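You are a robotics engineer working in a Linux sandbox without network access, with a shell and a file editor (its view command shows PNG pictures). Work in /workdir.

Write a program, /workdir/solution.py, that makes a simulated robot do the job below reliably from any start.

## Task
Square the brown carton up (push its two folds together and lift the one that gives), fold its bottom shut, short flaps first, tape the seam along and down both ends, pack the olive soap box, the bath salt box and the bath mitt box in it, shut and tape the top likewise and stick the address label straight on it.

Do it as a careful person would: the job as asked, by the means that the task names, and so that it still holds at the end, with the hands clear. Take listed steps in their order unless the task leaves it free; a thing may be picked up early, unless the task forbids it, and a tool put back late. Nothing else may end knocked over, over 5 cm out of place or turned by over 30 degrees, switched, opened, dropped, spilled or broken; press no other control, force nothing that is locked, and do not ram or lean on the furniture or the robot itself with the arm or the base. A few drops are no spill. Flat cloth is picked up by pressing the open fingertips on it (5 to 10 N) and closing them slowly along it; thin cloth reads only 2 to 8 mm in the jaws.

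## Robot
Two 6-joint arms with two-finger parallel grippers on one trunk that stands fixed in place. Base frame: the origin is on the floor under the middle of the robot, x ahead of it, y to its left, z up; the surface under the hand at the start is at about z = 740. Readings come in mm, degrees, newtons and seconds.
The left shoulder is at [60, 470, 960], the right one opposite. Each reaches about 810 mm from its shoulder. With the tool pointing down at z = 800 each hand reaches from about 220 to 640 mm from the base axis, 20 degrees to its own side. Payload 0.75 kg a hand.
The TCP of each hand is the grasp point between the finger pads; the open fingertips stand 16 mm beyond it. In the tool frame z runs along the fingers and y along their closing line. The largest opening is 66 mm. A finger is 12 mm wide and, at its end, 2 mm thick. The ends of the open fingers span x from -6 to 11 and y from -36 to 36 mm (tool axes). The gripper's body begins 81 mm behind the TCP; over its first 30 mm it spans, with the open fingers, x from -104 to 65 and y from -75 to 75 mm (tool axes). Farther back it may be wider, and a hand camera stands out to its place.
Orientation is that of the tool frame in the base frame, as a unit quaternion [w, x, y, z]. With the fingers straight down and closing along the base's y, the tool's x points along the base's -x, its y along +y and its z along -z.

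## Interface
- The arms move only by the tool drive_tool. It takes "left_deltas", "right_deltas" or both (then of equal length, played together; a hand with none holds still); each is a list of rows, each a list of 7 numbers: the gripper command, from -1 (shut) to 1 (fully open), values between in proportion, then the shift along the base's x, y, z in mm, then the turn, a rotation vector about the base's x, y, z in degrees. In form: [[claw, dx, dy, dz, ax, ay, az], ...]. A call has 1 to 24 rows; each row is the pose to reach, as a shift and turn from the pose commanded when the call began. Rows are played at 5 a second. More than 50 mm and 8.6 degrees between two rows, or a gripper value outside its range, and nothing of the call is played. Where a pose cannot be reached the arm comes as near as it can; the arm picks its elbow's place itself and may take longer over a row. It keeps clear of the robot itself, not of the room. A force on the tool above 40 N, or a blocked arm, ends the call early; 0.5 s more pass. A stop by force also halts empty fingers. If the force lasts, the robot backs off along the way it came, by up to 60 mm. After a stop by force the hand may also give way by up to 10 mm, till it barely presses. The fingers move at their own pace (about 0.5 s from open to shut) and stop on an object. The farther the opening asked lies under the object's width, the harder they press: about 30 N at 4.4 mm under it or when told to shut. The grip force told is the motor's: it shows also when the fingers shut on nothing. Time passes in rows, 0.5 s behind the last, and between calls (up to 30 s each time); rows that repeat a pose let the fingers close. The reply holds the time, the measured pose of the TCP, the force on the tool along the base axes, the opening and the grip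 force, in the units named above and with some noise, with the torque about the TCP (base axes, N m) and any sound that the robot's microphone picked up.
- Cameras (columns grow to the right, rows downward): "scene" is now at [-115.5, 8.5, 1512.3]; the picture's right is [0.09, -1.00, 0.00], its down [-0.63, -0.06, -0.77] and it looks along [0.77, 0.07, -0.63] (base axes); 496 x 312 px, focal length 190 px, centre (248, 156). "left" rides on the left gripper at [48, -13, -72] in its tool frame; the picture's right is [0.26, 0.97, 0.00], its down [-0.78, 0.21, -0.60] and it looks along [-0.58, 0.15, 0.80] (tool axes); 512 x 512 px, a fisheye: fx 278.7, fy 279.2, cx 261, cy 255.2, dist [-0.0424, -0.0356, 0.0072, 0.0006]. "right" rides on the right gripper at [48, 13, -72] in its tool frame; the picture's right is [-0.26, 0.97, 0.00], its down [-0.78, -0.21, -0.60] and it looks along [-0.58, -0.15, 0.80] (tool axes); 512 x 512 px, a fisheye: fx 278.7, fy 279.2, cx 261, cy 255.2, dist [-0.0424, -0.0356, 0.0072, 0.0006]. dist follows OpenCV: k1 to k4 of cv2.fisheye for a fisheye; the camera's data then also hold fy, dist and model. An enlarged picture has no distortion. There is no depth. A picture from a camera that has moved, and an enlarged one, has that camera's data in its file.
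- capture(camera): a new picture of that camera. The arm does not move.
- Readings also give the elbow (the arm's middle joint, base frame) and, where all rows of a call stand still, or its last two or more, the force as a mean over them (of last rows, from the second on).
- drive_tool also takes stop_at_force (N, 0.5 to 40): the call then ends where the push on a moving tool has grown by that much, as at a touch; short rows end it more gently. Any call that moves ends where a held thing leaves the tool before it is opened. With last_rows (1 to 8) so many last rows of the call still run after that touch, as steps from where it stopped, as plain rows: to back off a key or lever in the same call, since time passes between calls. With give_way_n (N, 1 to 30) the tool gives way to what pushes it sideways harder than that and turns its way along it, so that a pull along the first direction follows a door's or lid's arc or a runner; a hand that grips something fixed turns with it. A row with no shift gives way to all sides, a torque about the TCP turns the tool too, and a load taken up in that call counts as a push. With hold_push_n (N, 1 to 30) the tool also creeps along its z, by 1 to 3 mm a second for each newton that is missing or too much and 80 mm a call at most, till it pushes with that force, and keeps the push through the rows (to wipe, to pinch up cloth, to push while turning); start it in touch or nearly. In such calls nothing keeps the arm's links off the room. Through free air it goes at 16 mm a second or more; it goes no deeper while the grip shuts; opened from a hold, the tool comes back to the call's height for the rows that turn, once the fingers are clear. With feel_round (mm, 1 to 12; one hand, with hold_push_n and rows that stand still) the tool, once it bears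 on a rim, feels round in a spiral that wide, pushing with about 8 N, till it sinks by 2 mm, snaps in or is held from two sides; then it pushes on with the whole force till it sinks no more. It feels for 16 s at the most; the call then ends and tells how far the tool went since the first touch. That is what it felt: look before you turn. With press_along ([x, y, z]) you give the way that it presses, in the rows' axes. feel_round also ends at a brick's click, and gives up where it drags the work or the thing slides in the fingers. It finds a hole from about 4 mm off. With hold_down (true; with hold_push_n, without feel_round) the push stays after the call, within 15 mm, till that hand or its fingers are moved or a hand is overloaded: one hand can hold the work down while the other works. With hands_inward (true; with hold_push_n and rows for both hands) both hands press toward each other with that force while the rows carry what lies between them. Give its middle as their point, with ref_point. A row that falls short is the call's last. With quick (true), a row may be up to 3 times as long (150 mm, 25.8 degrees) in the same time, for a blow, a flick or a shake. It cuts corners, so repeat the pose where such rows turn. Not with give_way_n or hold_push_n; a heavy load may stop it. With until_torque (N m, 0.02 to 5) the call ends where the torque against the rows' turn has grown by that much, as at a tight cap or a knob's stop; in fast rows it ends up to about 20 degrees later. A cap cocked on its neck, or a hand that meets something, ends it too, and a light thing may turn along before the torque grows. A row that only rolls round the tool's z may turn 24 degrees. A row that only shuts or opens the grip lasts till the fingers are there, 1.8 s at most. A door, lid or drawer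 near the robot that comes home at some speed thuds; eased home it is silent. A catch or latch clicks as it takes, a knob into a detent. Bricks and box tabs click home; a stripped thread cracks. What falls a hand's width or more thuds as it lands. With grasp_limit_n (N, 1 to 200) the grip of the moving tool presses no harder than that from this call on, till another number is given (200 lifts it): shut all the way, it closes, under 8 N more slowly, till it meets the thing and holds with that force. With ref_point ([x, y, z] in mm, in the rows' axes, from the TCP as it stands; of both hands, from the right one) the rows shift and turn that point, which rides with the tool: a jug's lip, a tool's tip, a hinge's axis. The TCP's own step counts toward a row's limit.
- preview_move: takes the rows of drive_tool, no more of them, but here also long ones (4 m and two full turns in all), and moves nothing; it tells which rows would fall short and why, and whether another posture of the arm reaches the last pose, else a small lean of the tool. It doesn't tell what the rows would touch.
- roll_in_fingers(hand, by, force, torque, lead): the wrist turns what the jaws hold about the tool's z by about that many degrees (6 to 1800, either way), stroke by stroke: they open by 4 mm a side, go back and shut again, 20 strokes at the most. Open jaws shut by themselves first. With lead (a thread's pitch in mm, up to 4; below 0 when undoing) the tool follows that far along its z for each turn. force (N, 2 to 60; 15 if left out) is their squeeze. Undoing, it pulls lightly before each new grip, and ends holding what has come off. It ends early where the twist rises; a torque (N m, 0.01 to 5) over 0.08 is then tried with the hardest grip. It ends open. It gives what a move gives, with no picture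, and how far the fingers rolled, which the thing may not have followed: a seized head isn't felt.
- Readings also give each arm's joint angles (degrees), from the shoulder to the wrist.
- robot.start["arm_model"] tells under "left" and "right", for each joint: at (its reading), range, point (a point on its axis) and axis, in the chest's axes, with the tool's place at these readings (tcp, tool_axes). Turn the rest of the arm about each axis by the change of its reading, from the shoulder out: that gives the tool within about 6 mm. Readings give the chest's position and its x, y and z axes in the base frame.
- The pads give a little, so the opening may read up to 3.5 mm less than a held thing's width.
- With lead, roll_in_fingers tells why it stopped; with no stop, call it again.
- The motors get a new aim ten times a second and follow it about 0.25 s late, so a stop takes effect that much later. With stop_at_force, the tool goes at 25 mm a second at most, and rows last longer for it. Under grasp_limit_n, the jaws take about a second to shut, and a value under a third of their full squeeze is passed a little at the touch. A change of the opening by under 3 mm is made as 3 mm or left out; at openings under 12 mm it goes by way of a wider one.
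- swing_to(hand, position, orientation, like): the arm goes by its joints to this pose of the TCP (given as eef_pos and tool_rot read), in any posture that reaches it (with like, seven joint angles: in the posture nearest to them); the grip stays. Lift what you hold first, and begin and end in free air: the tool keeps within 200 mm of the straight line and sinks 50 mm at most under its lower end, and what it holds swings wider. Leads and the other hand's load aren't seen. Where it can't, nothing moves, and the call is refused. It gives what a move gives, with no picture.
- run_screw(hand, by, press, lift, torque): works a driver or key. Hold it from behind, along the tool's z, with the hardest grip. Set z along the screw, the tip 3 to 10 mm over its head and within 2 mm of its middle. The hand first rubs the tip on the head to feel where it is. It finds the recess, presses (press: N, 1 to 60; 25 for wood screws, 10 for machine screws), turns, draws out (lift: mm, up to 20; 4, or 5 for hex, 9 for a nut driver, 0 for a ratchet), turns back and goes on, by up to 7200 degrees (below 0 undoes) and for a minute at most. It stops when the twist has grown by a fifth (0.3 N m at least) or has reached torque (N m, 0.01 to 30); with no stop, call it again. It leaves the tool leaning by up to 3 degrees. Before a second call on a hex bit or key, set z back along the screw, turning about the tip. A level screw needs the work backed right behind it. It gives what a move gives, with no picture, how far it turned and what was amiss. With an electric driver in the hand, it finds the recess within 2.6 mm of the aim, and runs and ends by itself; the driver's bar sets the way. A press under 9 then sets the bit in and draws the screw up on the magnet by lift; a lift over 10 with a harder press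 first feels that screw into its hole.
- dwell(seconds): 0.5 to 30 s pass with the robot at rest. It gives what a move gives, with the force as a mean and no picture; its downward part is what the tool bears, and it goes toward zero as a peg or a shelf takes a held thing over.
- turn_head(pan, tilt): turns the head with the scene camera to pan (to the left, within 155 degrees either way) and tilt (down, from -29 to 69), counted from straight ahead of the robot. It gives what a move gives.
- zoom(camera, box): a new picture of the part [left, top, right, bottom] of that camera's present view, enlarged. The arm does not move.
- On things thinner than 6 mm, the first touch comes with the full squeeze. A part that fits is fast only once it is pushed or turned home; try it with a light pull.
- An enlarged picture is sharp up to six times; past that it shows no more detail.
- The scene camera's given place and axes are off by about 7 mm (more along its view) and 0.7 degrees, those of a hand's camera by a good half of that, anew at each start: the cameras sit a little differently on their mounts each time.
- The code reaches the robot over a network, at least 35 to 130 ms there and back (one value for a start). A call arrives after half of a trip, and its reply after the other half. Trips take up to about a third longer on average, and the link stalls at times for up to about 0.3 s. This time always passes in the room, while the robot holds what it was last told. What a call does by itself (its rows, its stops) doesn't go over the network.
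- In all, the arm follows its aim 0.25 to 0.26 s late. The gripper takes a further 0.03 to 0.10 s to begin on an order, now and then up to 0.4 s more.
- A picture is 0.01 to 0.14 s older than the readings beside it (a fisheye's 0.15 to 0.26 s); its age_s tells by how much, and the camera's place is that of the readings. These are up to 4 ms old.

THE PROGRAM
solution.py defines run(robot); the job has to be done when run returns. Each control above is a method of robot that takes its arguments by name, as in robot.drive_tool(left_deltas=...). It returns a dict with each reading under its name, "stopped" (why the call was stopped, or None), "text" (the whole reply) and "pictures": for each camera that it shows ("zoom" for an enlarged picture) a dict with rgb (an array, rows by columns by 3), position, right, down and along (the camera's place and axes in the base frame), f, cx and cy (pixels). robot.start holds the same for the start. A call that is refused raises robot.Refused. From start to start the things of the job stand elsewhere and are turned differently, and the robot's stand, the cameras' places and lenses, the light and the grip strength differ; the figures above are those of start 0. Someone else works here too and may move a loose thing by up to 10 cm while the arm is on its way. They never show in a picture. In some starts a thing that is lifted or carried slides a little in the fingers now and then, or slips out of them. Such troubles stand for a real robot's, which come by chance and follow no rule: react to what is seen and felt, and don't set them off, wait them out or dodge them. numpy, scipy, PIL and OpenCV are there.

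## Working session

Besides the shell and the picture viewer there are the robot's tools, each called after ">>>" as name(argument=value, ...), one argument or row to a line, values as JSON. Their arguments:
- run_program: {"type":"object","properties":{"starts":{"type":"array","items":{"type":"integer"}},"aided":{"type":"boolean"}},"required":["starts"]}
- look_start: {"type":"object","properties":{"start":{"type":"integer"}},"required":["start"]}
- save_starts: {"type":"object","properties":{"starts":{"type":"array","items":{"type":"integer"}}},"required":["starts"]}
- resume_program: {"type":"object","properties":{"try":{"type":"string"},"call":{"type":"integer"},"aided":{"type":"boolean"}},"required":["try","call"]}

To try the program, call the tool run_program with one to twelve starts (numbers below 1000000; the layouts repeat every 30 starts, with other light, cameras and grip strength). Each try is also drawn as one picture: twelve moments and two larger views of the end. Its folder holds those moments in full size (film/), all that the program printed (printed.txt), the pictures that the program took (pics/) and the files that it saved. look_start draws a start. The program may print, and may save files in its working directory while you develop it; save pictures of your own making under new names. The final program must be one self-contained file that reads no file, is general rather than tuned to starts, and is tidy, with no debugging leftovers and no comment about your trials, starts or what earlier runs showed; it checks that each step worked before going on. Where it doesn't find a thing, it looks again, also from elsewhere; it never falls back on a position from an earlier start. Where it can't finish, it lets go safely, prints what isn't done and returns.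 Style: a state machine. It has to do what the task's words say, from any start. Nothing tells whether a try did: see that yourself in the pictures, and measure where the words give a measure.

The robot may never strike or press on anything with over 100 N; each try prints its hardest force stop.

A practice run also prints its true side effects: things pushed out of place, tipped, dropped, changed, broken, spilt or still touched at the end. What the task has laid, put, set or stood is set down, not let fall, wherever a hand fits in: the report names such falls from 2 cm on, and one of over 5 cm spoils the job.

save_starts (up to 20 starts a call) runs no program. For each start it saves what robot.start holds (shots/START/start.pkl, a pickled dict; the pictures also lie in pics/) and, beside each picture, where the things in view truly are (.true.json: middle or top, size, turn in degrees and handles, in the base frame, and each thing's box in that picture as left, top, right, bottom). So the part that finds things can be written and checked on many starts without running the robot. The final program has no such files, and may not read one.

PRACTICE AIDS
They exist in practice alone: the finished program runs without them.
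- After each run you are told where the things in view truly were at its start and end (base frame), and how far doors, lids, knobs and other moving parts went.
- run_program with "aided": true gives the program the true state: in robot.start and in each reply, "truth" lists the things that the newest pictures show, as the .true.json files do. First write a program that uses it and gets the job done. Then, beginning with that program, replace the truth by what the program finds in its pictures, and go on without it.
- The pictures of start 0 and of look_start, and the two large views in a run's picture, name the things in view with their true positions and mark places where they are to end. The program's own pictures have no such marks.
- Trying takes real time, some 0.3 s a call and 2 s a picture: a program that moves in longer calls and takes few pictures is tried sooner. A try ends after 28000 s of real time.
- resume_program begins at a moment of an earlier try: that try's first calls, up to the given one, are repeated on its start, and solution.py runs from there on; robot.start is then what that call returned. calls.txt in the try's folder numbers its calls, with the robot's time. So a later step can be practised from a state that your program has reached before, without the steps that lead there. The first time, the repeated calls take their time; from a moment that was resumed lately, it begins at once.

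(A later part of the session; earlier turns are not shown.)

```bash
cd /workdir && cat src/c_eye.py
```

```text
# ---------------------------------------------------------------- pictures

PICTURE_SIZE = vec(496, 312)
FINGER_SHAPE = np.array([(x, y, TIP - back) for back in (0, 70) for x in (-5 - 0.3 * back, 5 + 0.17 * back) for y in (0.8, 1.8 + 0.39 * back)])


def ramp(values, low, high):
    return np.clip((values - low) / (high - low), 0, 1)


@dataclass
class Camera:
    """Its axes are rows: the picture's right, its down and the view."""
    position: np.ndarray
    axes: np.ndarray
    focal: float
    centre: np.ndarray

    @classmethod
    def of(cls, data):
        return cls(np.array(data["position"], float), np.array([data["right"], data["down"], data["along"]], float),
                   data["f"], vec(data["cx"], data["cy"]) - 0.5)

    def corrected(self, error):
        return replace(self, position=self.position + error[3:] @ self.axes, axes=turn_by(error[:3]) @ self.axes)

    def project(self, points):
        local = (points - self.position) @ self.axes.T
        return self.centre + self.focal * local[..., :2] / local[..., 2:]

    def on_level(self, pixel, z):
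        ray = np.append((pixel - self.centre) / self.focal, 1) @ self.axes
        return self.position + ray * (z - self.position[2]) / ray[2]

    def scale(self, point):
        """Pixels to the millimetre there."""
        return self.focal / ((point - self.position) @ self.axes[2])


class Picture:
    """A picture of the head camera. Its colours are judged against the table's, which takes out the light."""

    def __init__(self, camera, rgb, table_colour):
        self.camera = camera
        self.tone = np.log((rgb + 4.0) / (table_colour + 4)).astype(np.float32)
        red, blue = self.tone[..., 0] - self.tone[..., 1], self.tone[..., 2] - self.tone[..., 1]
        self.light = self.tone.max(axis=2)
        self.warmth = red - blue
        grey = 1 - ramp(np.maximum(np.abs(red - 0.03), np.abs(blue - 0.03)), 0.12, 0.2)
        self.colours = {
            "card": ramp(red, 0.08, 0.18) * ramp(-blue, 0.09, 0.19) * ramp(red, 1.1, 0.9),
            "red": ramp(red, 0.6, 0.8) * ramp(blue, -0.36, -0.24),
            "amber": ramp(red, 0.25, 0.4) * ramp(-blue, 0.33, 0.45),
            "green": ramp(-red, 0.15, 0.3) * ramp(-blue, 0.12, 0.27),
            "pink": ramp(red, 0.18, 0.3) * ramp(blue, -0.08, 0.04) * ramp(red, 0.95, 0.8),
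            "blue": ramp(blue - red, 0.3, 0.5) * ramp(blue, 0.15, 0.3),
            "white": grey * ramp(self.tone.min(axis=2), 0.08, 0.22),
            "table": grey * ramp(red, 0.07, 0.04) * ramp(self.light, -0.8, -0.6) * ramp(self.light, 0.35, 0.25)}
        self.colours["dark"] = (1 - self.colours["card"]) * ramp(self.light, -0.4, -0.55)

    def evidence(self, colour, *unsure):
        """From 1 where the colour shows to -1 where another one does; 0 on those that may hide it."""
        own = self.colours[colour]
        hidden = np.clip(sum((self.colours[name] for name in unsure), np.zeros_like(own)), 0, 1)
        return own - (1 - own) * (1 - hidden)

    def values(self, image, points):
        """What an image of this picture's size holds where points show; 0 outside it."""
        pixels = self.camera.project(points).astype(np.float32)
        found = cv2.remap(image, pixels.reshape(-1, pixels.shape[-2], 2), None, cv2.INTER_LINEAR)
        return found.reshape(points.shape[:-1] + image.shape[2:])

    def silhouette(self, shapes):
        """Mask of the convex shapes, each given by its corners."""
        mask = np.zeros(self.light.shape, np.uint8)
        for shape in shapes:
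            pixels = np.round(16 * self.camera.project(shape)).astype(np.int32)
            cv2.fillConvexPoly(mask, cv2.convexHull(pixels), 1, shift=4)
        return mask

    def total(self, image, shapes):
        mask = self.silhouette(shapes)
        return cv2.mean(image, mask)[0] * cv2.countNonZero(mask)

    def share(self, image, shapes):
        return cv2.mean(image, self.silhouette(shapes))[0]

    def blob(self, colour, region, z):
        """Middle of the largest patch of a colour that lies in a region, if it is at the height z; or None."""
        mask = (self.colours[colour] > 0.5) * self.silhouette([region])
        count, _, stats, middles = cv2.connectedComponentsWithStats(cv2.morphologyEx(mask, cv2.MORPH_CLOSE, np.ones((3, 3))))
        areas = stats[1:, cv2.CC_STAT_AREA] / self.camera.scale(region.mean(axis=0)) ** 2
        return self.camera.on_level(middles[1 + areas.argmax()], z) if count > 1 and areas.max() > 500 else None

    @cached_property
    def slopes(self):
        """Gradients of light and of warmth, but for those round the robot's hands."""
        clear = cv2.erode(1 - self.colours["dark"], np.ones((5, 5)))
        return np.dstack([clear * cv2.Sobel(cv2.GaussianBlur(image, (0, 0), 1.2), -1, dx, 1 - dx, scale=1 / 8)
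                          for image in (self.light, self.warmth) for dx in (1, 0)]), clear

    def edge_support(self, faces):
        """How well the picture bears out those edges of the flat faces that the faces themselves do not hide."""
        eye = self.camera.position
        starts, ends = faces.reshape(-1, 3), np.roll(faces, -1, axis=1).reshape(-1, 3)
        points = starts[:, None] + np.linspace(0.06, 0.94, 9)[:, None] * (ends - starts)[:, None]
        sides = faces[:, 1] - faces[:, 0], faces[:, 3] - faces[:, 0]
        frames = np.linalg.inv(np.stack([*sides, eye - faces[:, 0]], axis=2))
        local = np.einsum("fij,epj->epfi", frames, points - eye)
        reach = -1 / np.minimum(local[..., 2], -1e-9)
        hidden = ((reach < 0.992) & (np.abs(local[..., :2] * reach[..., None] - 0.5) < 0.5).all(axis=3)).any(axis=2)
        runs = self.camera.project(ends) - self.camera.project(starts)
        slopes, clear = (self.values(image, points) for image in self.slopes)
        lengths = np.linalg.norm(runs, axis=1, keepdims=True)
        across = np.abs(slopes[..., ::2] * runs[:, None, 1:] - slopes[..., 1::2] * runs[:, None, :1]).sum(axis=2)
        return np.sum(~hidden * (lengths * across / (across + 0.04 * lengths + 1e-9) - 0.3 * lengths * clear)) / 9

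    def fingertips(self, pos, rot, width, reach):
        """Where the ends of the open fingers show, within reach of where this pose puts them, and how plainly."""
        half = 36
        darkness = cv2.copyMakeBorder(2 * ramp(np.exp(self.light), 0.8, 0.4) - 1, *[200] * 4, cv2.BORDER_CONSTANT, value=0)
        scores, tips = [], []
        for side in (-1, 1):
            pixels = self.camera.project(pos + ((FINGER_SHAPE + width / 2 * EY) * (1, side, 1)) @ rot.T)
            tips.append(pixels[:4].mean(axis=0))
            fine = np.zeros((8 * (2 * half + 1),) * 2, np.uint8)
            cv2.fillConvexPoly(fine, cv2.convexHull(np.round(8 * (pixels - tips[-1] + half + 0.5) - 0.5).astype(np.int32)), 255)
            finger = cv2.resize(fine, None, fx=1 / 8, fy=1 / 8, interpolation=cv2.INTER_AREA).astype(np.float32)
            weight = cv2.getGaussianKernel(2 * half + 1, norm(pixels[4:].mean(axis=0) - tips[-1]) / 4, cv2.CV_32F)
            template = (finger - cv2.GaussianBlur(finger, (0, 0), 2)) * weight * weight.T
            window = cv2.getRectSubPix(darkness, (2 * (half + reach) + 1,) * 2, tuple(tips[-1] + 200))
            scores.append(cv2.matchTemplate(window, template / np.abs(template).sum(), cv2.TM_CCORR))
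        spread = np.ones((19, 19), np.uint8)
        both = cv2.dilate(scores[0], spread) + cv2.dilate(scores[1], spread)
        near = cv2.dilate(np.uint8(both == both.max()), spread)
        peaks = [cv2.minMaxLoc(cv2.resize(score * near, None, fx=4, fy=4, interpolation=cv2.INTER_CUBIC)) for score in scores]
        return (np.array([tip + (np.array(peak[3]) - 1.5) / 4 - reach for tip, peak in zip(tips, peaks)]),
                np.array([peak[1] for peak in peaks]))


def climb(score, start, steps, levels):
    """Pattern search for the highest score, with steps that are halved levels times."""
    best = np.array(start, float)
    top = score(best)
    for level in range(levels):
        for _ in range(20):
            origin = best
            for move in [*np.diag(np.asarray(steps) / 2 ** level), None]:
                for trial in (best + move, best - move) if move is not None else (2 * best - origin,):
                    value = score(trial)
                    if value > top:
                        best, top = trial, value
                        break
            if best is origin:
                break
    return top, best


def fit_carton(picture, prior, flaps=(), wide=False):
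    """The carton near prior, with its shear and the given flaps' angles, and the length of its edges that show."""
    evidence = picture.evidence("card", "dark", "green", "pink", "blue", "red")

    def carton(x):
        sheared = replace(prior, shear=prior.shear + x[3] * (prior.shear > 10)).with_flaps({f: x[4 + i] for i, f in enumerate(flaps)})
        return sheared.moved(prior.middle + vec(x[0], x[1], 0), x[2])

    def slabs(x):
        faces, normals = carton(x).panels()
        return np.hstack([faces, faces + CARD * normals[:, None]]), normals

    def outline_score(x):
        return picture.total(evidence, slabs(x)[0]) - (0.2 if prior.lying else 2) * x[3] ** 2 - 1e4 * max(abs(x[2]) - 75, 0)

    def edge_score(x):
        corners, normals = slabs(x)
        outside = np.sum(normals * (picture.camera.position - corners[:, 0]), axis=1) > 0
        return picture.edge_support(np.where(outside[:, None, None], corners[:, 4:], corners[:, :4]))

    def full_score(x):
        return outline_score(x) + 4 * edge_score(x)

    rest = [prior.flaps[flap] for flap in flaps]
    starts = [(0, 0, angle, 0) for angle in ((0, -30, 30, -60, 60) if wide else (0,))]
    _, x = max((climb(lambda x: outline_score([*x, *rest]), start, (24, 24, 10, 12), 3) for start in starts), key=lambda fit: fit[0])
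    x = np.append(x, rest)
    for rounds in range(2):
        _, x[:4] = climb(lambda pose: full_score([*pose, *x[4:]]), x[:4], (3, 3, 2, 2), 3)
        for i in range(4, len(x)):
            angles = np.arange(51, 121, 3) if flaps[i - 4][0] in (LEFT_WALL, RIGHT_WALL) else np.arange(-60, 96, 3)
            x[i] = max(angles, key=lambda angle: full_score(np.where(np.arange(len(x)) == i, angle, x)))
        if not flaps:
            break
    not_card = picture.share(np.maximum(-evidence, 0), slabs(x)[0])
    return carton(x), edge_score(x) / picture.camera.scale(prior.middle) - 3000 * max(not_card - 0.07, 0)


def fit_box(picture, kind, spot, foot=TABLE + BOARD[2]):
    colours = picture.colours
    evidence = colours[kind.colour] + 0.3 * (1 - sum(colours[other.colour] for other in BOXES)) - 1.3 * (colours["table"] + colours["card"])

    def box(x):
        return Box(kind, vec(x[0], x[1], foot + kind.size[2]), x[2])

    def score(x):
        return picture.total(evidence, [box(x).corners]) + 4 * picture.edge_support(box(x).corners[BOX_FACES])

    _, x = max((climb(lambda x: picture.total(evidence, [box(x).corners]), (*spot[:2], yaw), (12, 12, 16), 3) for yaw in range(0, 180, 45)),
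               key=lambda fit: fit[0])
    _, x = climb(score, x, (2, 2, 3), 3)
    return box(x), picture.share(colours[kind.colour], [box(x).corners])


def gun_score(picture):
    """How well a gun at an origin and with axes covers the red of its handle and hub, and the amber of its tape."""
    red, amber = picture.evidence("red", "dark"), picture.evidence("amber", "dark")
    roll = np.maximum(red, amber)

    def score(origin, axes):
        handle, hub, tape = (origin + shape @ axes.T for shape in (HANDLE_SHAPE, HUB_SHAPE, ROLL_SHAPE))
        return picture.total(red, [handle, hub]) + picture.total(roll, [tape])

    return score


def fit_gun(picture, spot):
    score = gun_score(picture)

    def gun(x):
        axes = turn(EZ, x[2])
        return Gun(vec(x[0], x[1], GUN_LYING_Z) - axes @ ROLL, axes)

    _, x = max((climb(lambda x: score(gun(x).origin, gun(x).axes), (*spot[:2], yaw), (12, 12, 8), 6) for yaw in (0, -25, 25, -50, 50)),
               key=lambda fit: fit[0])
    found = gun(x)
    handle, hub = (found.origin + shape @ found.axes.T for shape in (HANDLE_SHAPE, HUB_SHAPE))
    return found, min(picture.share(picture.colours["red"], [hub]), 1 + picture.share(np.minimum(picture.evidence("red", "dark"), 0), [handle]))


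def fit_label(picture, spot):
    evidence = cv2.morphologyEx(picture.evidence("white"), cv2.MORPH_CLOSE, np.ones((7, 7)))

    def label(x):
        return Label(vec(x[0], x[1], spot[2]), heading(x[2]))

    def score(x):
        return picture.total(evidence, [label(x).corners]) + 4 * picture.edge_support(label(x).corners[None])

    _, x = max((climb(lambda x: picture.total(evidence, [label(x).corners]), (*spot[:2], yaw), (8, 8, 12), 3) for yaw in (0, -45, 45, 90)),
               key=lambda fit: fit[0])
    _, x = climb(score, (*x[:2], wrap(x[2], 180)), (1, 1, 1.5), 3)
    return label(x), picture.share(evidence, [label(x).corners])


# ---------------------------------------------------------------- the eye

HEAD_TILT, HEAD_PANS = 50.0, (0.0, 18.0, -18.0)
CAMERA_SPREAD, OFFSET_SPREAD = vec(0.45, 0.45, 0.45, 4, 4, 7), vec(1.4, 0.3, 0.3, 3, 1.3, 2.7)
WORK_MIDDLE = vec(430, 0, TABLE)
PLAIN_EDGES, LEAST_EDGES = 480.0, 300.0
# The brown side plate of the tape gun passes for tape, and makes the gun seem turned toward it.
PLATE_BIAS = 5


def region(x_range, y_range, z):
    return np.array([(x, y, z) for x in x_range for y in y_range], float)


def grid(xs, ys):
    return np.stack(np.broadcast_arrays(xs[None], ys[:, None], TABLE), axis=2)


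class Eye:
    """Finds things with the head camera, and calibrates that camera and the arms against each other."""

    def __init__(self, rig):
        self.rig, self.robot = rig, rig.robot
        self.camera = self.table_colour = self.pan = None
        self.error = np.zeros(6)
        self.sightings, self.touches = [], []

    def face(self, pan):
        if pan == self.pan:
            return
        self.robot.turn_head(pan=pan, tilt=HEAD_TILT)
        data = self.robot.capture(camera="scene")["pictures"]["scene"]
        self.pan, self.camera = pan, Camera.of(data)
        if self.table_colour is None:
            tones = Picture(self.camera, data["rgb"], vec(120, 128, 120))
            samples = tones.values(data["rgb"], grid(np.arange(330, 600, 10), np.arange(-600, 600, 10))).reshape(-1, 3) + 1.0
            greyish = np.abs(np.log(samples[:, ::2] / samples[:, 1:2]) + 0.06).max(axis=1) < 0.15
            self.table_colour = np.median(samples[greyish], axis=0)

    def zoom(self, point, half_width):
        camera = self.camera.corrected(self.error)
        half = min(half_width * camera.scale(point) / PICTURE_SIZE[0], 0.5) * PICTURE_SIZE
        middle = np.clip(camera.project(point), half, PICTURE_SIZE - half)
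        data = self.robot.zoom(camera="scene", box=[round(v) for v in (*(middle - half), *(middle + half))])["pictures"]["zoom"]
        return Camera.of(data), data["rgb"]

    def picture(self, camera, rgb):
        return Picture(camera.corrected(self.error), rgb, self.table_colour)

    def look(self, point, half_width):
        return self.picture(*self.zoom(point, half_width))

    def overview(self):
        return self.look(WORK_MIDDLE, 760)

    def search(self, name, attempt):
        """The first thing that attempt finds, while the head looks from one side and the other."""
        for pan in HEAD_PANS:
            self.face(pan)
            found = attempt()
            if found is not None:
                return found
        raise Trouble(f"the {name} is not to be seen")

    # ------------------------------------------------------------ calibration

    def sight_hand(self, arm):
        self.sightings.append((arm, arm.reading, arm.width, *self.zoom(arm.pos, 180)))

    def note_touch(self, arm, z):
        self.touches.append((arm, arm.reading, z))

    def calibrate(self):
        """Fit the camera's error and the joints' offsets to the sighted fingertips and the touches of the table."""
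        arms = self.rig.arms

        def pose(x, arm, reading):
            return arm.true_state(reading, x[6:].reshape(2, 6)[arms.index(arm)])[:2]

        def residuals(x):
            misses = []
            for (arm, reading, width, camera, _), (pixels, plainness) in zip(self.sightings, seen):
                pos, rot = pose(x, arm, reading)
                ends = pos + np.array([(0, side * (width / 2 + 1.3), TIP) for side in (-1, 1)]) @ rot.T
                misses.append((camera.corrected(x[:6]).project(ends) - pixels) / camera.scale(pos) * (plainness > 0.3)[:, None])
            heights = [pos[2] + TIP * rot[2, 2] - z for arm, reading, z in self.touches for pos, rot in [pose(x, arm, reading)]]
            misses = np.ravel(misses) / 0.8
            return np.concatenate([np.sign(misses) * np.sqrt(loss(misses ** 2)), heights,
                                   x / np.r_[CAMERA_SPREAD, OFFSET_SPREAD, OFFSET_SPREAD]])

        def mild(square):
            return 2 * np.sqrt(1 + square) - 2

        x = np.concatenate([self.error, *(arm.offset for arm in arms)])
        for reach, loss in ((52, mild), (12, mild), (8, np.log1p))[2 * bool(x.any()):]:
            seen = [self.picture(camera, rgb).fingertips(*pose(x, arm, reading), width, reach)
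                    for arm, reading, width, camera, rgb in self.sightings]
            fit = least_squares(residuals, x)
            x, self.error = fit.x, fit.x[:6]
        for arm, offset in zip(arms, x[6:].reshape(2, 6)):
            arm.set_offset(offset)
        misses = np.linalg.norm(fit.fun[:4 * len(seen)].reshape(-1, 2, 2), axis=2)
        good = (0 < misses) & (misses < 1.7)
        return [int(good[[sighting[0] is arm for sighting in self.sightings]].sum()) for arm in arms]

    # ------------------------------------------------------------ things

    def flat_carton(self):
        return self.likeliest([Carton(vec(440, y, TABLE + CARD), turn(EZ, -95)) for y in (20, 160)])

    def likeliest(self, guesses, *flaps):
        """The carton, from the rough guess that fits it best; of its flaps, those given are measured too."""
        def attempt():
            picture = self.look(guesses[0].middle, 520)
            rough, _ = max((fit_carton(picture, guess, wide=True) for guess in guesses), key=lambda fit: fit[1])
            carton, edges = fit_carton(self.look(rough.middle, 300), rough, flaps)
            return carton if edges > LEAST_EDGES else None

        return self.search("carton", attempt)

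    def carton(self, prior, *flaps):
        self.face(0)
        carton, edges = fit_carton(self.look(prior.middle, 300), prior, flaps)
        return carton if edges > PLAIN_EDGES and norm(carton.middle - prior.middle) < 40 else self.likeliest([prior], *flaps)

    def glimpse(self, prior, *flaps):
        """The carton while the hands hide much of it; prior, if too little of it shows."""
        self.face(0)
        carton, edges = fit_carton(self.look(prior.middle, 300), prior, flaps)
        print("  glimpse", round(edges))
        return carton if edges > LEAST_EDGES and carton.is_near(prior, 35, 14) else prior

    def is_taped(self, middle, path, across):
        """Whether a band along the path is warmer in colour than the card on either side of it."""
        picture = self.look(middle, 260)
        warmth = picture.values(cv2.GaussianBlur(picture.warmth, (0, 0), 1), path[:, None] + vec(-12, 12, -48, -40, 40, 48)[:, None] * across)
        contrast = warmth[:, :2].min(axis=1) - np.median(warmth[:, 2:], axis=1)
        print("  tape", np.round(100 * contrast).astype(int).tolist())
        return contrast.min() > 0.12

    def shows_inside(self, carton, kind):
        picture = self.look(carton.middle, 300)
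        inside = np.array([carton.point(u * LENGTH / 2, v * HEIGHT / 2, w * WIDTH) for u in (-1, 1) for v in (0, 1) for w in (0, 1)])
        return picture.total(picture.colours[kind.colour], [inside]) > 300 * picture.camera.scale(carton.middle) ** 2

    def holds_label(self, arm, along):
        """Whether the label hangs from the fingers."""
        picture = self.look(arm.tip, 180)
        area = picture.total(picture.colours["white"], [cylinder(arm.tip + 35 * along - 20 * EZ, 50, 25)]) / picture.camera.scale(arm.tip) ** 2
        print("  white", round(area))
        return area > 500

    def gun_pivot(self, gun, arm):
        """By how much the gun has turned in the jaws since it was taken."""
        origin, axes = gun.pose(arm.pos, arm.rot)
        score = gun_score(self.look(origin + axes @ ROLL, 250))
        return max(range(-30, 41), key=lambda angle: score(*gun.pivoted(angle).pose(arm.pos, arm.rot))) - PLATE_BIAS

    def is_raised(self, carton, flap):
        """Whether a flap of the flat carton casts a shadow on the one below it."""
        picture = self.look(carton.middle, 300)
        hinge, along, out, _ = carton.with_flaps({flap: 0.0}).flap_frame(flap)
        points = hinge + np.linspace(-0.35, 0.35, 15)[:, None] * along + np.arange(-60, 58, 3)[:, None, None] * out
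        light = picture.values(picture.light, points).mean(axis=1)
        print("  shadow", round(float(np.median(light) - light.min()), 2))
        return np.median(light) - light.min() > 0.5

    def find(self, name, colour, place, half_width, fit, least_share):
        """A thing that shows as a patch of colour in a region: where that lies, then the thing's shape fitted to it."""
        def attempt():
            spot = self.overview().blob(colour, place, place[0, 2])
            if spot is not None:
                thing, share = fit(self.look(spot, half_width), spot)
                return thing if share > least_share else None

        return self.search(name, attempt)

    def gun(self):
        return self.find("tape gun", "red", region((230, 720), (-560, 20), GUN_LYING_Z), 270, fit_gun, 0.55)

    def box(self, kind):
        return self.find(kind.name, kind.colour, region((200, 780), (40, 700), TABLE + 45), 190,
                         lambda picture, spot: fit_box(picture, kind, spot), 0.3)

    def label(self):
        return self.find("label", "white", region((250, 600), (-700, -250), FEEDER_Z), 180, fit_label, 0.8)

    def stuck_label(self, place):
        return self.find("label", "white", outline(place.middle, 0, (260, 260)), 180, fit_label, 0.8)

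    def lane(self):
        """The table's front edge, the foot of the leaflet that stands behind the work, and what lies on either side."""
        picture = self.overview()
        xs, ys = np.arange(204, 800, 2), np.arange(-450, 450, 6)
        table = picture.values(picture.colours["table"] * (picture.light > -0.35), grid(xs, ys)) > 0.5
        front = np.percentile(xs[cv2.erode(np.uint8(table), np.ones((1, 5)), anchor=(0, 0)).argmax(axis=1)], 30)
        white = np.uint8(picture.values(picture.colours["white"], grid(xs, ys)) > 0.5) * (np.abs(ys - 70) < 200)[:, None]
        board = cv2.morphologyEx(white, cv2.MORPH_OPEN, np.ones((5, 5))).any(axis=0) & (xs > 500)
        return Lane(front, xs[board][0] if board.any() else xs[-1], self.rig.left.read_short(WORK_MIDDLE), self.gun(),
                    [self.box(kind) for kind in BOXES])
```

```bash
cd /workdir && sed -n 1,520p src/c_job.py
```

```text
# ---------------------------------------------------------------- the job

PARKED = {LEFT: vec(250, 650, 1100), RIGHT: vec(250, -650, 1100)}
# Fingertips, azimuth, tilt and roll of the right hand and the way that its wrist is bent; the left one mirrors them.
SHOWN_POSES = (((390, -260, 940), (70, 30, -10), 1), ((330, -120, 870), (110, 35, 100), 1), ((340, 30, 870), (130, 35, 100), 1),
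               ((410, -20, 940), (80, 55, 100), 1), ((340, 20, 870), (130, 45, 180), 1), ((420, -210, 870), (120, 35, -170), 1),
               ((360, -240, 940), (80, 45, -100), 1), ((390, -170, 880), (50, 60, 10), 1), ((420, -250, 940), (60, 60, 180), -1),
               ((420, -150, 870), (120, 20, 160), -1))
TASKS = ("square the carton up", "fold the bottom shut", "tape the bottom", *(f"pack the {kind.name}" for kind in BOXES),
         "fold the top shut", "tape the top", "stick the label on")
END_NAMES = {BOTTOM: "bottom", TOP: "top"}
MOST_TRIES = {"slide_flat": 9, "raise_flap": 8, "fold_short_flaps": 6, "take_gun": 7, "place_carton": 6, "recover": 8, "review_squaring": 8, "review_flaps": 6, "give_up": 1}
SPRING_BACK, OVER_SQUARE, LEAST_SQUARE, LEAST_FOLD = 54.0, 138.0, 80.0, 35.0
CREASE_TORQUE = 240.0
SEAM, TAPE_END, TAPE_PRESS, ROLLER_DRIFT = LENGTH + 2 * CARD, 55.0, 8.0, 4.0
SQUEEZE, SQUEEZE_OFFSET = 6.5, 29.0
GRIP_DEPTH, BOX_SQUEEZE, BOX_WEIGHT = 13.0, 12.0, 1.5
PICK_TILTS = [(3, 0), (12, 0), (20, 0), (10, 8), (20, 8), (30, 0), (30, 8), (10, 16), (20, 16), (30, 16), (40, 8), (20, 24), (35, 24)]
LABEL_PITCHES, LABEL_ASIDES = (33, 42, 25, 50, 58), (18, 10, 25, 5, 0, 32)
CARRY_TILTS = [(3, 0), (8, 5), (12, 10), (16, 15), (20, 20), (26, 25)]


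def choose(arm, routes, beside=None, easy=EASY_BEND, flex_sign=1):
    """The first route that the arm follows with ease, or else the one that stretches it least."""
    best, most = None, LEAST_BEND
    for route in routes:
        bend = arm.least_bend(route, flex_sign, beside)
        if bend >= easy:
            return route
        if bend > most:
            best, most = route, bend
    if best is None:
        raise Trouble(f"the work is out of the {arm.side} arm's reach")
    return best


def is_parked(arm):
    return norm(arm.aim.pos - PARKED[arm.side]) < 30


def crease_force(bend, radius):
    return CREASE_TORQUE / radius * float(np.clip(bend / SPRING_BACK, 0, 1))


def pitched(direction, pitch, bank, away):
    """Fingers down, their tips swung by pitch along direction and by bank to the side that lies toward away."""
    return turn(direction, bank * np.sign(np.cross(EZ, direction) @ away)) @ tool(bearing(direction), pitch)


def between(start, end, share, height=0.0):
    """Turn and new middle of a carton on its way from start to end."""
    return (turn_by(share * turn_between(start.axes, end.axes)),
            start.middle + share * (end.middle - start.middle) + height * EZ)


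class Job:
    """The state machine: each state is a method that does one step, checks it and names the next."""

    def __init__(self, robot):
        self.rig = Rig(robot)
        self.left, self.right = self.rig.arms
        self.eye = Eye(self.rig)
        self.carton = self.lane = self.gun = self.held = self.way_back = self.label_grasp = self.label_sign = None
        self.end = BOTTOM
        self.to_do, self.doubtful = list(TASKS), []
        self.roller_trim = np.zeros(3)
        self.tries = Counter()
        self.state = self.review = "calibrate"

    def step(self):
        state = self.state
        self.tries[state, len(self.to_do)] += 1
        try:
            if self.attempt > MOST_TRIES.get(state, 4):
                self.state = "give_up"
            else:
                self.state = getattr(self, state)()
        except (Trouble, self.rig.robot.Refused) as trouble:
            print(f"{state.replace('_', ' ')}: {trouble}")
            self.state = None if state == "give_up" else "recover"

    @property
    def attempt(self):
        return self.tries[self.state, len(self.to_do)]

    @property
    def boxes_left(self):
        return [kind for kind in BOXES if f"pack the {kind.name}" in self.to_do]

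    def tick(self, task):
        if task in self.to_do:
            self.to_do.remove(task)

    # ------------------------------------------------------------ when something goes wrong

    def let_go(self):
        """Put down what is held, and take both hands out of the way."""
        rig, (held, arms) = self.rig, self.held or (None, ())
        if held == "gun" and self.right.width > 10:
            self.roller_trim = np.zeros(3)
            rig.go(self.right, Aim(self.right.pos + 15 * EZ, load=NO_LOAD), Aim(self.right.pos + 90 * EZ), step=12)
            rig.go(self.right, self.gun_ready(), step=20)
            self.lay_gun_down()
        elif held == "label":
            rig.grip(self.right, jaws(10))
        elif held == "box" and self.left.width > 10:
            rig.go(self.left, Aim(np.append(self.left.pos[:2], max(self.left.pos[2], self.way_back[0].pos[2]))), *self.way_back, step=14)
            rig.grip(self.left, OPEN, grasp_limit_n=200)
        elif held == "carton":
            if len(arms) > 1 or arms[0].width > 0.8:
                rig.lower(arms, min(arm.tip[2] for arm in arms) - TABLE - 25, step=6)
            rig.move({arm: Aim(grip=jaws(arm.width + 20), load=NO_LOAD) for arm in arms}, pause=4)
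        self.held = None
        rig.move({arm: Aim(load=NO_LOAD) for arm in rig.arms}, grasp_limit_n=200)
        for arm in rig.arms:
            if not is_parked(arm):
                for up in (970 - arm.tip[2], 60, 0):
                    with suppress(Trouble):
                        self.withdraw(arm, 60, max(up, 0))
                        break
        self.park(*rig.arms)

    def recover(self):
        self.let_go()
        return self.review

    def give_up(self):
        print("Not done: " + ", ".join(self.doubtful + self.to_do))
        self.let_go()

    def lying_guesses(self):
        lying = replace(self.carton, origin=(TABLE + CARD) * EZ, axes=turn(EZ, -90))
        return [replace(lying, shear=shear).moved(self.carton.middle, 0) for shear in (2, 38, 90)]

    def review_squaring(self):
        """Go on from how the carton lies or stands."""
        standing = replace(self.carton, shear=90).standing(self.carton.middle, WORK_HEADING, bottom_up=True)
        self.carton = self.eye.likeliest([*self.lying_guesses(), standing])
        self.carton = self.eye.carton(self.carton, BACK_BOTTOM)
        if self.carton.shear < 10:
            return "slide_flat"
        return "place_carton" if not self.carton.lying else "stand_up" if self.carton.shear > LEAST_SQUARE else "make_room"

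    def review_flaps(self):
        """Go on from how far the flaps are folded."""
        near, far = (self.flap_toward(side * self.seam[2]) for side in (-1, 1))
        raised = -40.0 * (far == BACK_BOTTOM)
        guesses = [self.carton.with_flaps({**dict.fromkeys(self.short_flaps, short), near: near_angle, far: far_angle})
                   for short, near_angle, far_angle in ((0, 0, raised), (65, 0, raised), (87, 50, raised), (87, 50, 50), (90, 90, 90))]
        self.carton = self.eye.likeliest(guesses + self.lying_guesses() * (self.end == BOTTOM), near, far)
        if self.carton.lying:
            self.review = "review_squaring"
            return self.review
        if self.carton.flaps[far] > LEAST_FOLD:
            return "take_gun"
        return "fold_near_flap" if self.carton.flaps[near] > LEAST_FOLD else "place_carton"

    def review_turn(self):
        """Go on from which end of the carton is up."""
        spot, direction = self.carton.middle, bearing(self.seam[1])
        self.carton = self.eye.likeliest([self.carton.standing(spot, direction, bottom_up) for bottom_up in (True, False)])
        self.end = TOP if self.carton.axes[2, 1] > 0 else BOTTOM
        return "place_carton" if self.end == TOP else "turn_over"

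    def review_packing(self):
        """Go on from which boxes are in the carton."""
        self.carton = self.eye.likeliest([self.carton])
        for kind in self.boxes_left:
            if self.eye.shows_inside(self.carton, kind):
                self.tick(f"pack the {kind.name}")
        return "place_carton"

    # ------------------------------------------------------------ moves that several states use

    def park(self, *arms):
        for arm in arms:
            if not is_parked(arm):
                self.rig.swing(arm, Aim(PARKED[arm.side], tool(0, 0), load=NO_LOAD))

    def hover(self, arm, aim, height=110.0):
        """Swing in above aim, as high as the arm reaches."""
        options = [replace(aim, pos=aim.pos + EZ * height * share) for share in (1, 0.8, 0.6, 0.4, 0.2)]
        self.rig.swing(arm, max(options, key=lambda above: min(arm.least_bend([above, aim]), EASY_BEND)))

    def arrive(self, arm, aim, height=110.0):
        self.hover(arm, aim, height)
        self.rig.go(arm, aim)

    def withdraw(self, arm, back, up):
        """Draw the hand back along its fingers and up, less far up where the arm would be stretched."""
        rig = self.rig
        away = arm.aim.pos - back * arm.aim.rot[:, 2]
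        homeward = unit((arm.shoulder - away) * (1, 1, 0))
        rig.go(arm, *choose(arm, ([Aim(arm.aim.pos - 25 * arm.aim.rot[:, 2] + 8 * EZ, load=NO_LOAD), Aim(away + up * EZ + inward * homeward)]
                                  for inward in (0, 15, 30, 45)), flex_sign=1 if arm.planned[4] > 0 else -1), step=14)

    def touch_down(self, arm, point, rot, table=False):
        """Lower the shut fingertips onto a level face at point; returns the height that they read there."""
        self.rig.go(arm, tip_at(point + 9 * EZ, rot), tip_at(point + 5 * EZ, rot))
        if not self.rig.lower([arm], 21):
            raise Trouble("the fingers found no surface")
        if table and abs(arm.tip[2] - TABLE) < 7:
            self.eye.note_touch(arm, TABLE + 0.5)
        return arm.tip[2]

    def stand_back(self, expected, *flaps):
        """Take the hands out of the view, and see how the carton has come to stand."""
        self.carton = expected
        self.park(*self.rig.arms)
        self.carton = self.eye.carton(expected, *flaps)

    def confirm_carton(self):
        """Look once more with the hands poised: someone may have moved the carton meanwhile."""
        seen = self.eye.carton(self.carton)
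        if not seen.is_near(self.carton, 12, 6):
            self.carton = seen
            raise Trouble("the carton is not where it was")

    # ------------------------------------------------------------ squaring up

    def calibrate(self):
        """Each hand shows its open fingers to the head camera in several postures."""
        self.park(self.left, self.right)
        self.eye.face(0)
        for arm in self.rig.arms:
            for point, (azimuth, tilt, roll), flex_sign in SHOWN_POSES:
                self.rig.swing(arm, tip_at(vec(*point) * (1, arm.sign, 1), tool(arm.sign * azimuth, tilt, arm.sign * roll)), flex_sign)
                self.eye.sight_hand(arm)
            self.park(arm)
        if min(self.eye.calibrate()) < 10:
            raise Trouble("the fingers are not plain to see")
        return "survey"

    def survey(self):
        self.review = "survey"
        self.carton = self.eye.flat_carton()
        self.lane = self.eye.lane()
        self.review = "review_squaring"
        return "slide_flat"

    def slide_flat(self):
        """Draw the flat carton to where both hands can work on it."""
        rig, carton, goal = self.rig, self.carton, self.lane.flat_place(self.carton)
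        if goal is None or self.attempt % 4 == 0:
            return "raise_flap"
        routes = {}
        for arm, along in ((self.left, -35), (self.right, 175)):
            spot = carton.point(along, 0, 8)
            path = [middle + spin @ (spot - carton.middle)
                    for spin, middle in (between(carton, goal, share) for share in np.linspace(0, 1, 6))]
            toward = bearing(path[3] - arm.shoulder)
            routes[arm] = choose(arm, ([tip_at(p, tool(toward, tilt, 90), grip=SHUT) for p in path]
                                        for tilt in (12, 22, 32, 40, 46)))
        for arm, route in routes.items():
            self.arrive(arm, replace(route[0], pos=route[0].pos + 20 * EZ))
            self.confirm_carton()
            drop = self.touch_down(arm, route[0].pos + TIP * route[0].rot[:, 2], route[0].rot) - TABLE - 11.5
            pull = 3 * unit(route[-1].pos - route[0].pos)
            routes[arm] = [replace(aim, pos=aim.pos + drop * EZ, load=wrench(min(i, 1) * pull - 7 * EZ))
                           for i, aim in enumerate(route)]
        rig.move(routes, step=8, pause=2)
        rig.relax(*rig.arms)
        rig.move({arm: Aim(arm.pos + 70 * EZ) for arm in rig.arms})
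        self.stand_back(replace(goal, flaps=carton.flaps))
        return "slide_flat"

    def bend_flap(self, goal, push, ajar):
        """Hold the flat carton down and bend its upper bottom flap up: by its edge, or from below if it is ajar."""
        rig, left, right, carton = self.rig, self.left, self.right, self.carton
        _, v, _ = carton.axes.T
        hold, = choose(right, ([tip_at(spot, tool(bearing(spot - right.shoulder) + 25, tilt), grip=SHUT)]
                               for spot in (carton.point(along, 5, 20) for along in (80, 110, 140))
                               for tilt in (35, 42, 48, 54)))
        self.arrive(right, hold)
        self.confirm_carton()
        self.touch_down(right, hold.pos + TIP * hold.rot[:, 2] - 11.5 * EZ, hold.rot)
        rig.press(right, -23 * EZ)

        hinge = carton.point(60, -HEIGHT / 2, 0)
        beside = hinge - (FLAP + 14) * v - CARD * EZ
        rot = choose(left, ([tip_at(point, tool(bearing(v) + aside, tilt, roll)) for point in (beside, beside + 90 * EZ, hinge + FLAP * EZ)]
                            for roll in (90, -90) for aside in (0, -15, -30, -42, -54) for tilt in (44, 38, 32)))[0].rot

        def arc(angle, radius, inward=0.0, onward=0.0):
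            out, on = sin(angle) * EZ - cos(angle) * v, sin(angle) * v + cos(angle) * EZ
            return tip_at(hinge + 5.6 * EZ + radius * out, rot, onward * on - inward * out)

        self.arrive(left, tip_at(beside + 18 * EZ, rot, grip=SHUT))
        if ajar:
            rig.go(left, arc(8, FLAP + 12), arc(12, FLAP - 8), step=5)
        else:
            hinge[2] = self.touch_down(left, beside + 1.4 * EZ, rot, table=True) - 1.4
            rig.go(left, tip_at(hinge - (FLAP + 12) * v + 8 * EZ, rot), step=4)
            rig.settle(left, tolerance=1.5)
            rig.go(left, tip_at(hinge - (FLAP - 6) * v + 8 * EZ, rot), tip_at(hinge - (FLAP - 6) * v + 8 * EZ, rot, 3 * v),
                   tip_at(hinge - (FLAP - 6) * v + 3.6 * EZ, rot, 3 * v), step=3)
            hinge += v * ((left.tip - hinge) @ v + FLAP - 1)
        rig.go(left, *(arc(a, FLAP - 5, 4, min(push, a / 4)) for a in (6, 15, 25, 35, 45, 60, 75, goal)[2 * ajar:]), step=4)
        rig.go(left, *(arc(a, FLAP - 9) for a in (75, 60, 45, 30)), step=7)
        rig.go(left, arc(25, FLAP + 16))
        rig.relax(right)
        rig.move({right: Aim(right.aim.pos + 90 * EZ), left: Aim(left.aim.pos + 60 * EZ)})
        self.stand_back(carton.with_flaps({BACK_BOTTOM: -41.0}), BACK_BOTTOM)

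    def raise_flap(self):
        """Bare the lower bottom flap, by which the carton can then be pinned."""
        if self.eye.is_raised(self.carton, BACK_BOTTOM):
            return "open_carton" if self.carton.flaps[BACK_BOTTOM] < -LEAST_FOLD else "raise_flap_further"
        self.bend_flap(90, 4, ajar=False)
        return "raise_flap"

    def raise_flap_further(self):
        self.bend_flap(102, 7, ajar=True)
        return "open_carton"

    def shear(self, goal, hold=0):
        """Pin the front flap, push the right fold toward the left one and lift it, till the walls stand at goal."""
        rig, left, right, carton = self.rig, self.left, self.right, self.carton
        u, v, _ = carton.axes.T
        flat = carton.shear < 10
        spot = carton.point(62 if flat else 5, -HEIGHT / 2 - FLAP + 10, 1.4)
        _, before, _ = choose(left, ([tip_at(spot - 24 * v + 90 * EZ, rot), tip_at(spot - 24 * v + 22 * EZ, rot, grip=SHUT), tip_at(spot, rot, -18 * EZ)]
                                     for roll in (90, -90) for aside in (0, -12, -25, -38, -50, -60) for tilt in (46, 42, 38)
                                     for rot in [tool(bearing(v) + aside, tilt, roll)]))
        self.arrive(left, before)
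        self.confirm_carton()
        spot[2] = self.touch_down(left, spot, before.rot)
        rig.press(left, -18 * EZ)

        hinge = carton.point(LENGTH / 2, -34 if flat else -20, 0)

        def arc(angle, radius, inward=0.0, onward=0.0):
            out, on = cos(angle) * u + sin(angle) * EZ, cos(angle) * EZ - sin(angle) * u
            toward = np.interp(angle, (10, 90), (bearing(-u), bearing(hinge - right.shoulder) + 15))
            rot = tool(toward, np.interp(angle, (2, 12, 60, 140), (7, 18, 35, 55)), 90)
            return tip_at(hinge + radius * out, rot, onward * on - inward * out, SHUT)

        push = 7 + 2 * self.attempt if flat else 6

        def lift(angle):
            radius, inward, onward = (np.interp(angle, (25, 70), ends) for ends in ((WIDTH, WIDTH - 12), (push, 0), (2, 3)))
            return arc(angle - np.interp(angle, (0, 60), (0, 2)), radius, inward, onward)

        def braced(route, pin=left.aim.load):
            return {right: route, left: [Aim(load=pin + wrench(0.4 * flat * max(-aim.load[:3] @ u - 3, 0) * u)) for aim in route]}

        if flat:
            start = arc(0, WIDTH + 13)
            self.arrive(right, replace(start, pos=start.pos + 10 * EZ))
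            hinge[2] = self.touch_down(right, hinge + (WIDTH + 13) * u - CARD * EZ, start.rot, table=True) + CARD
            rig.go(right, arc(0.4, WIDTH + 12), step=4)
            rig.settle(right)
            rig.go(right, arc(0.4, WIDTH), arc(0.4, WIDTH, 6), step=4)
            hinge += u * np.clip((right.tip - hinge) @ u - WIDTH - 2, -10, 10)
            rig.move(braced([arc(0.4, WIDTH, push), lift(5), lift(10)]), step=4)
        else:
            self.arrive(right, arc(carton.shear - 8, WIDTH + 24 if carton.shear < 60 else WIDTH - 12))
            rig.go(right, lift(carton.shear - 6), step=8)
        rig.move(braced([lift(a) for a in np.linspace(max(carton.shear, 10), goal, 12)[1:]]), step=7, pause=2)
        if hold:
            rig.wait(hold)
        note(self, "pushed")
        rest = goal - SPRING_BACK
        rig.go(right, *(arc(a, WIDTH - 10) for a in np.linspace(goal, rest - 14, 6)[1:]), arc(rest - 14, WIDTH + 25), step=14)
        rig.relax(left)
        rig.go(left, tip_at(spot + 5 * EZ, before.rot, grip=jaws(12)), pause=2)
        upright = turn(np.cross(EZ, v), 7) @ before.rot
        rig.go(left, tip_at(spot + 5 * EZ - 16 * v, upright), tip_at(spot + 22 * EZ - 24 * v, upright), step=8)
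        rig.move({right: Aim(right.aim.pos + 70 * EZ), left: Aim(left.aim.pos + 210 * EZ - 10 * v)})
        if flat:
            self.eye.calibrate()
        self.stand_back(replace(carton, shear=rest), BACK_BOTTOM)

    def open_carton(self):
        self.shear(98)
        if self.carton.shear < 20:
            raise Trouble("the carton has stayed flat")
        return "make_room"

    def carry_by_flap(self, flap, goal, lift):
        """Take the carton by a long flap and set it down as goal."""
        rig, left, carton = self.rig, self.left, self.carton
        hinge, along, out, normal = carton.flap_frame(flap)
        u = unit(along) * np.sign(along @ (hinge - left.shoulder))
        hinge = hinge + u * ((carton.middle - hinge) @ u)

        def route(splay, aside):
            rot = tool_along(-out * cos(splay) + u * sin(splay), normal)
            point = hinge + 45 * out - aside * u

            def carried(share, height):
                spin, middle = between(carton, goal, share, height)
                return Aim(middle + spin @ (point - carton.middle), spin @ rot, SHUT)

            return [Aim(point - 55 * rot[:, 2], rot, jaws(46), NO_LOAD), Aim(point),
                    *(carried(share, lift) for share in np.linspace(0, 1, 7)), carried(1, min(lift, 8)), carried(1, -2)]

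        before, grasp, *carried = choose(left, (route(splay, aside) for aside in (0, 25, 50)
                                                         for splay in (15, 8, 25, 0, 35)))
        self.arrive(left, before, 70)
        self.confirm_carton()
        rig.go(left, grasp, step=14)
        rig.grip(left, SHUT)
        if not 0.8 < left.width < 8:
            raise Trouble("the flap is not between the fingers")
        self.held = "carton", [left]
        rig.go(left, *carried[:-2], step=18, swivel=5)
        note(self, "carried")
        rig.go(left, *carried[-2:], step=6)
        rig.grip(left, jaws(30))
        self.held = None
        rig.shift(left, -55 * left.aim.rot[:, 2], step=14)

    def make_room(self):
        goal = replace(self.carton, origin=self.lane.squaring_place(), axes=turn(EZ, -90))
        if self.carton.is_near(goal, 15 * self.attempt, 5 * self.attempt):
            return "square"
        self.carry_by_flap(BACK_BOTTOM, goal, 25)
        self.rig.shift(self.left, 40 * EZ)
        self.stand_back(goal)
        return "make_room"

    def square(self):
        self.shear(OVER_SQUARE, hold=28)
        return "stand_up" if self.carton.shear > LEAST_SQUARE else "make_room"

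    def stand_up(self):
        self.tick("square the carton up")
        goal = self.carton.standing(*self.lane.taping_place(), bottom_up=True)
        self.carry_by_flap(BACK_BOTTOM, goal, 45)
        self.stand_back(goal, BACK_BOTTOM)
        return "place_carton"

    def place_carton(self):
        """Slide the standing carton by its far flap to where the next step is within reach."""
        packing = self.end == TOP and self.boxes_left
        self.review = "review_packing" if packing else "review_flaps"
        spot, direction = self.lane.packing_place() if self.end == TOP else self.lane.taping_place()
        _, run, across = self.seam
        goal = self.carton.moved(spot, wrap(direction - bearing(run), 180))
        if self.carton.is_near(goal, 10 + 4 * self.attempt, 4 + 2 * self.attempt):
            return "take_box" if packing else "fold_short_flaps"
        self.carry_by_flap(self.flap_toward(across), goal, 2)
        self.stand_back(goal)
        return "place_carton"

    # ------------------------------------------------------------ shutting

    def on_flap(self, flap, angle, radius, rot, push=1.0, shift=0.0):
        """Aim with the shut fingertips on a flap's outside, when it is folded by angle."""
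        bent = self.carton.with_flaps({flap: angle})
        hinge, _, out, normal = bent.flap_frame(flap)
        force = push * crease_force(angle - self.carton.flaps[flap], radius)
        corner = 5 * abs(rot[:, 0] @ normal) + 2 * abs(rot[:, 1] @ normal)
        return tip_at(hinge + radius * out + (CARD + corner) * normal + shift, rot, -force * normal, SHUT)

    @property
    def seam(self):
        """Middle of the shut flaps' outside, the way that the tape runs, and the way across it to the far flap."""
        u = self.carton.axes[:, 0]
        run = u * np.sign(u @ heading(WORK_HEADING))
        return self.carton.middle + (HEIGHT + CARD) / 2 * EZ, run, np.cross(run, EZ)

    @property
    def long_flaps(self):
        return (FRONT, self.end), (BACK, self.end)

    @property
    def short_flaps(self):
        return (LEFT_WALL, self.end), (RIGHT_WALL, self.end)

    def flap_toward(self, direction):
        return max(((wall, self.end) for wall in range(4)), key=lambda flap: self.carton.wall_frame(flap[0])[2] @ direction)

    def short_fold(self, flap, goal, radii, leans, sideways, roll):
        inward = -self.carton.wall_frame(flap[0])[2]
        return [self.on_flap(flap, angle, np.interp(angle, (40, 100), radii),
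                             rolled(tool_leaning(inward, np.interp(angle, (-10, 35, 90), leans), sideways), roll))
                for angle in np.linspace(self.carton.flaps[flap] - 16, goal, 12)]

    def fold_short_flaps(self):
        """Both at once, so that the pushes cancel."""
        rig, left, right = self.rig, self.left, self.right
        _, run, _ = self.seam
        routes = {left: choose(left, (self.short_fold(self.flap_toward(run), 116, (54, 46), (32, 32, 22), sideways, roll)
                                      for roll in (180, 195, 210) for sideways in (0, -8, -16))),
                  right: choose(right, (self.short_fold(self.flap_toward(-run), 116, (54, 33), leans, sideways, 90)
                                        for sideways in (0, -8, -16, -24, -32) for leans in ((42, 42, 42), (30, 40, 42), (22, 32, 42))), easy=50)}
        for arm, route in routes.items():
            self.hover(arm, route[0], 70)
        self.confirm_carton()
        rig.move({arm: route[0] for arm, route in routes.items()})
        rig.move({arm: route[1:6] for arm, route in routes.items()}, step=7)
        print("  short", right.lag @ run, -left.lag @ run)
        if (right.lag - left.lag) @ run > 35:
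            rig.move({arm: [route[0], Aim(route[0].pos + 50 * EZ)] for arm, route in routes.items()}, step=12)
            self.stand_back(self.carton)
            return "spread_long_flaps"
        rig.move({arm: route[6:] for arm, route in routes.items()}, step=7)
        self.carton = self.eye.glimpse(self.carton.with_flaps(dict.fromkeys(self.short_flaps, 110.0)))
        return "hand_over"

    def spread_long_flaps(self):
        """A long flap that leans inward bars the short ones: bend both outward."""
        rig, (_, _, across) = self.rig, self.seam
        flaps = {self.left: self.flap_toward(across), self.right: self.flap_toward(-across)}

        def route(flap, lean, sideways):
            rest, inward = min(self.carton.flaps[flap], 0), -self.carton.wall_frame(flap[0])[2]
            rot = rolled(tool_leaning(inward, lean, sideways), -90)

            def beside(angle, push, height):
                hinge, _, out, _ = self.carton.with_flaps({flap: angle}).flap_frame(flap)
                return tip_at(hinge + FLAP * out + (9 + lean / 3) * inward + height * EZ, rot, -push * inward, SHUT)

            return [beside(rest + 14, 0, 25), beside(rest + 14, 0, -14), beside(rest, 0, -14), beside(rest - 17, 3, -14),
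                    beside(rest + 6, 0, -14), beside(rest + 6, 0, 45)]
```

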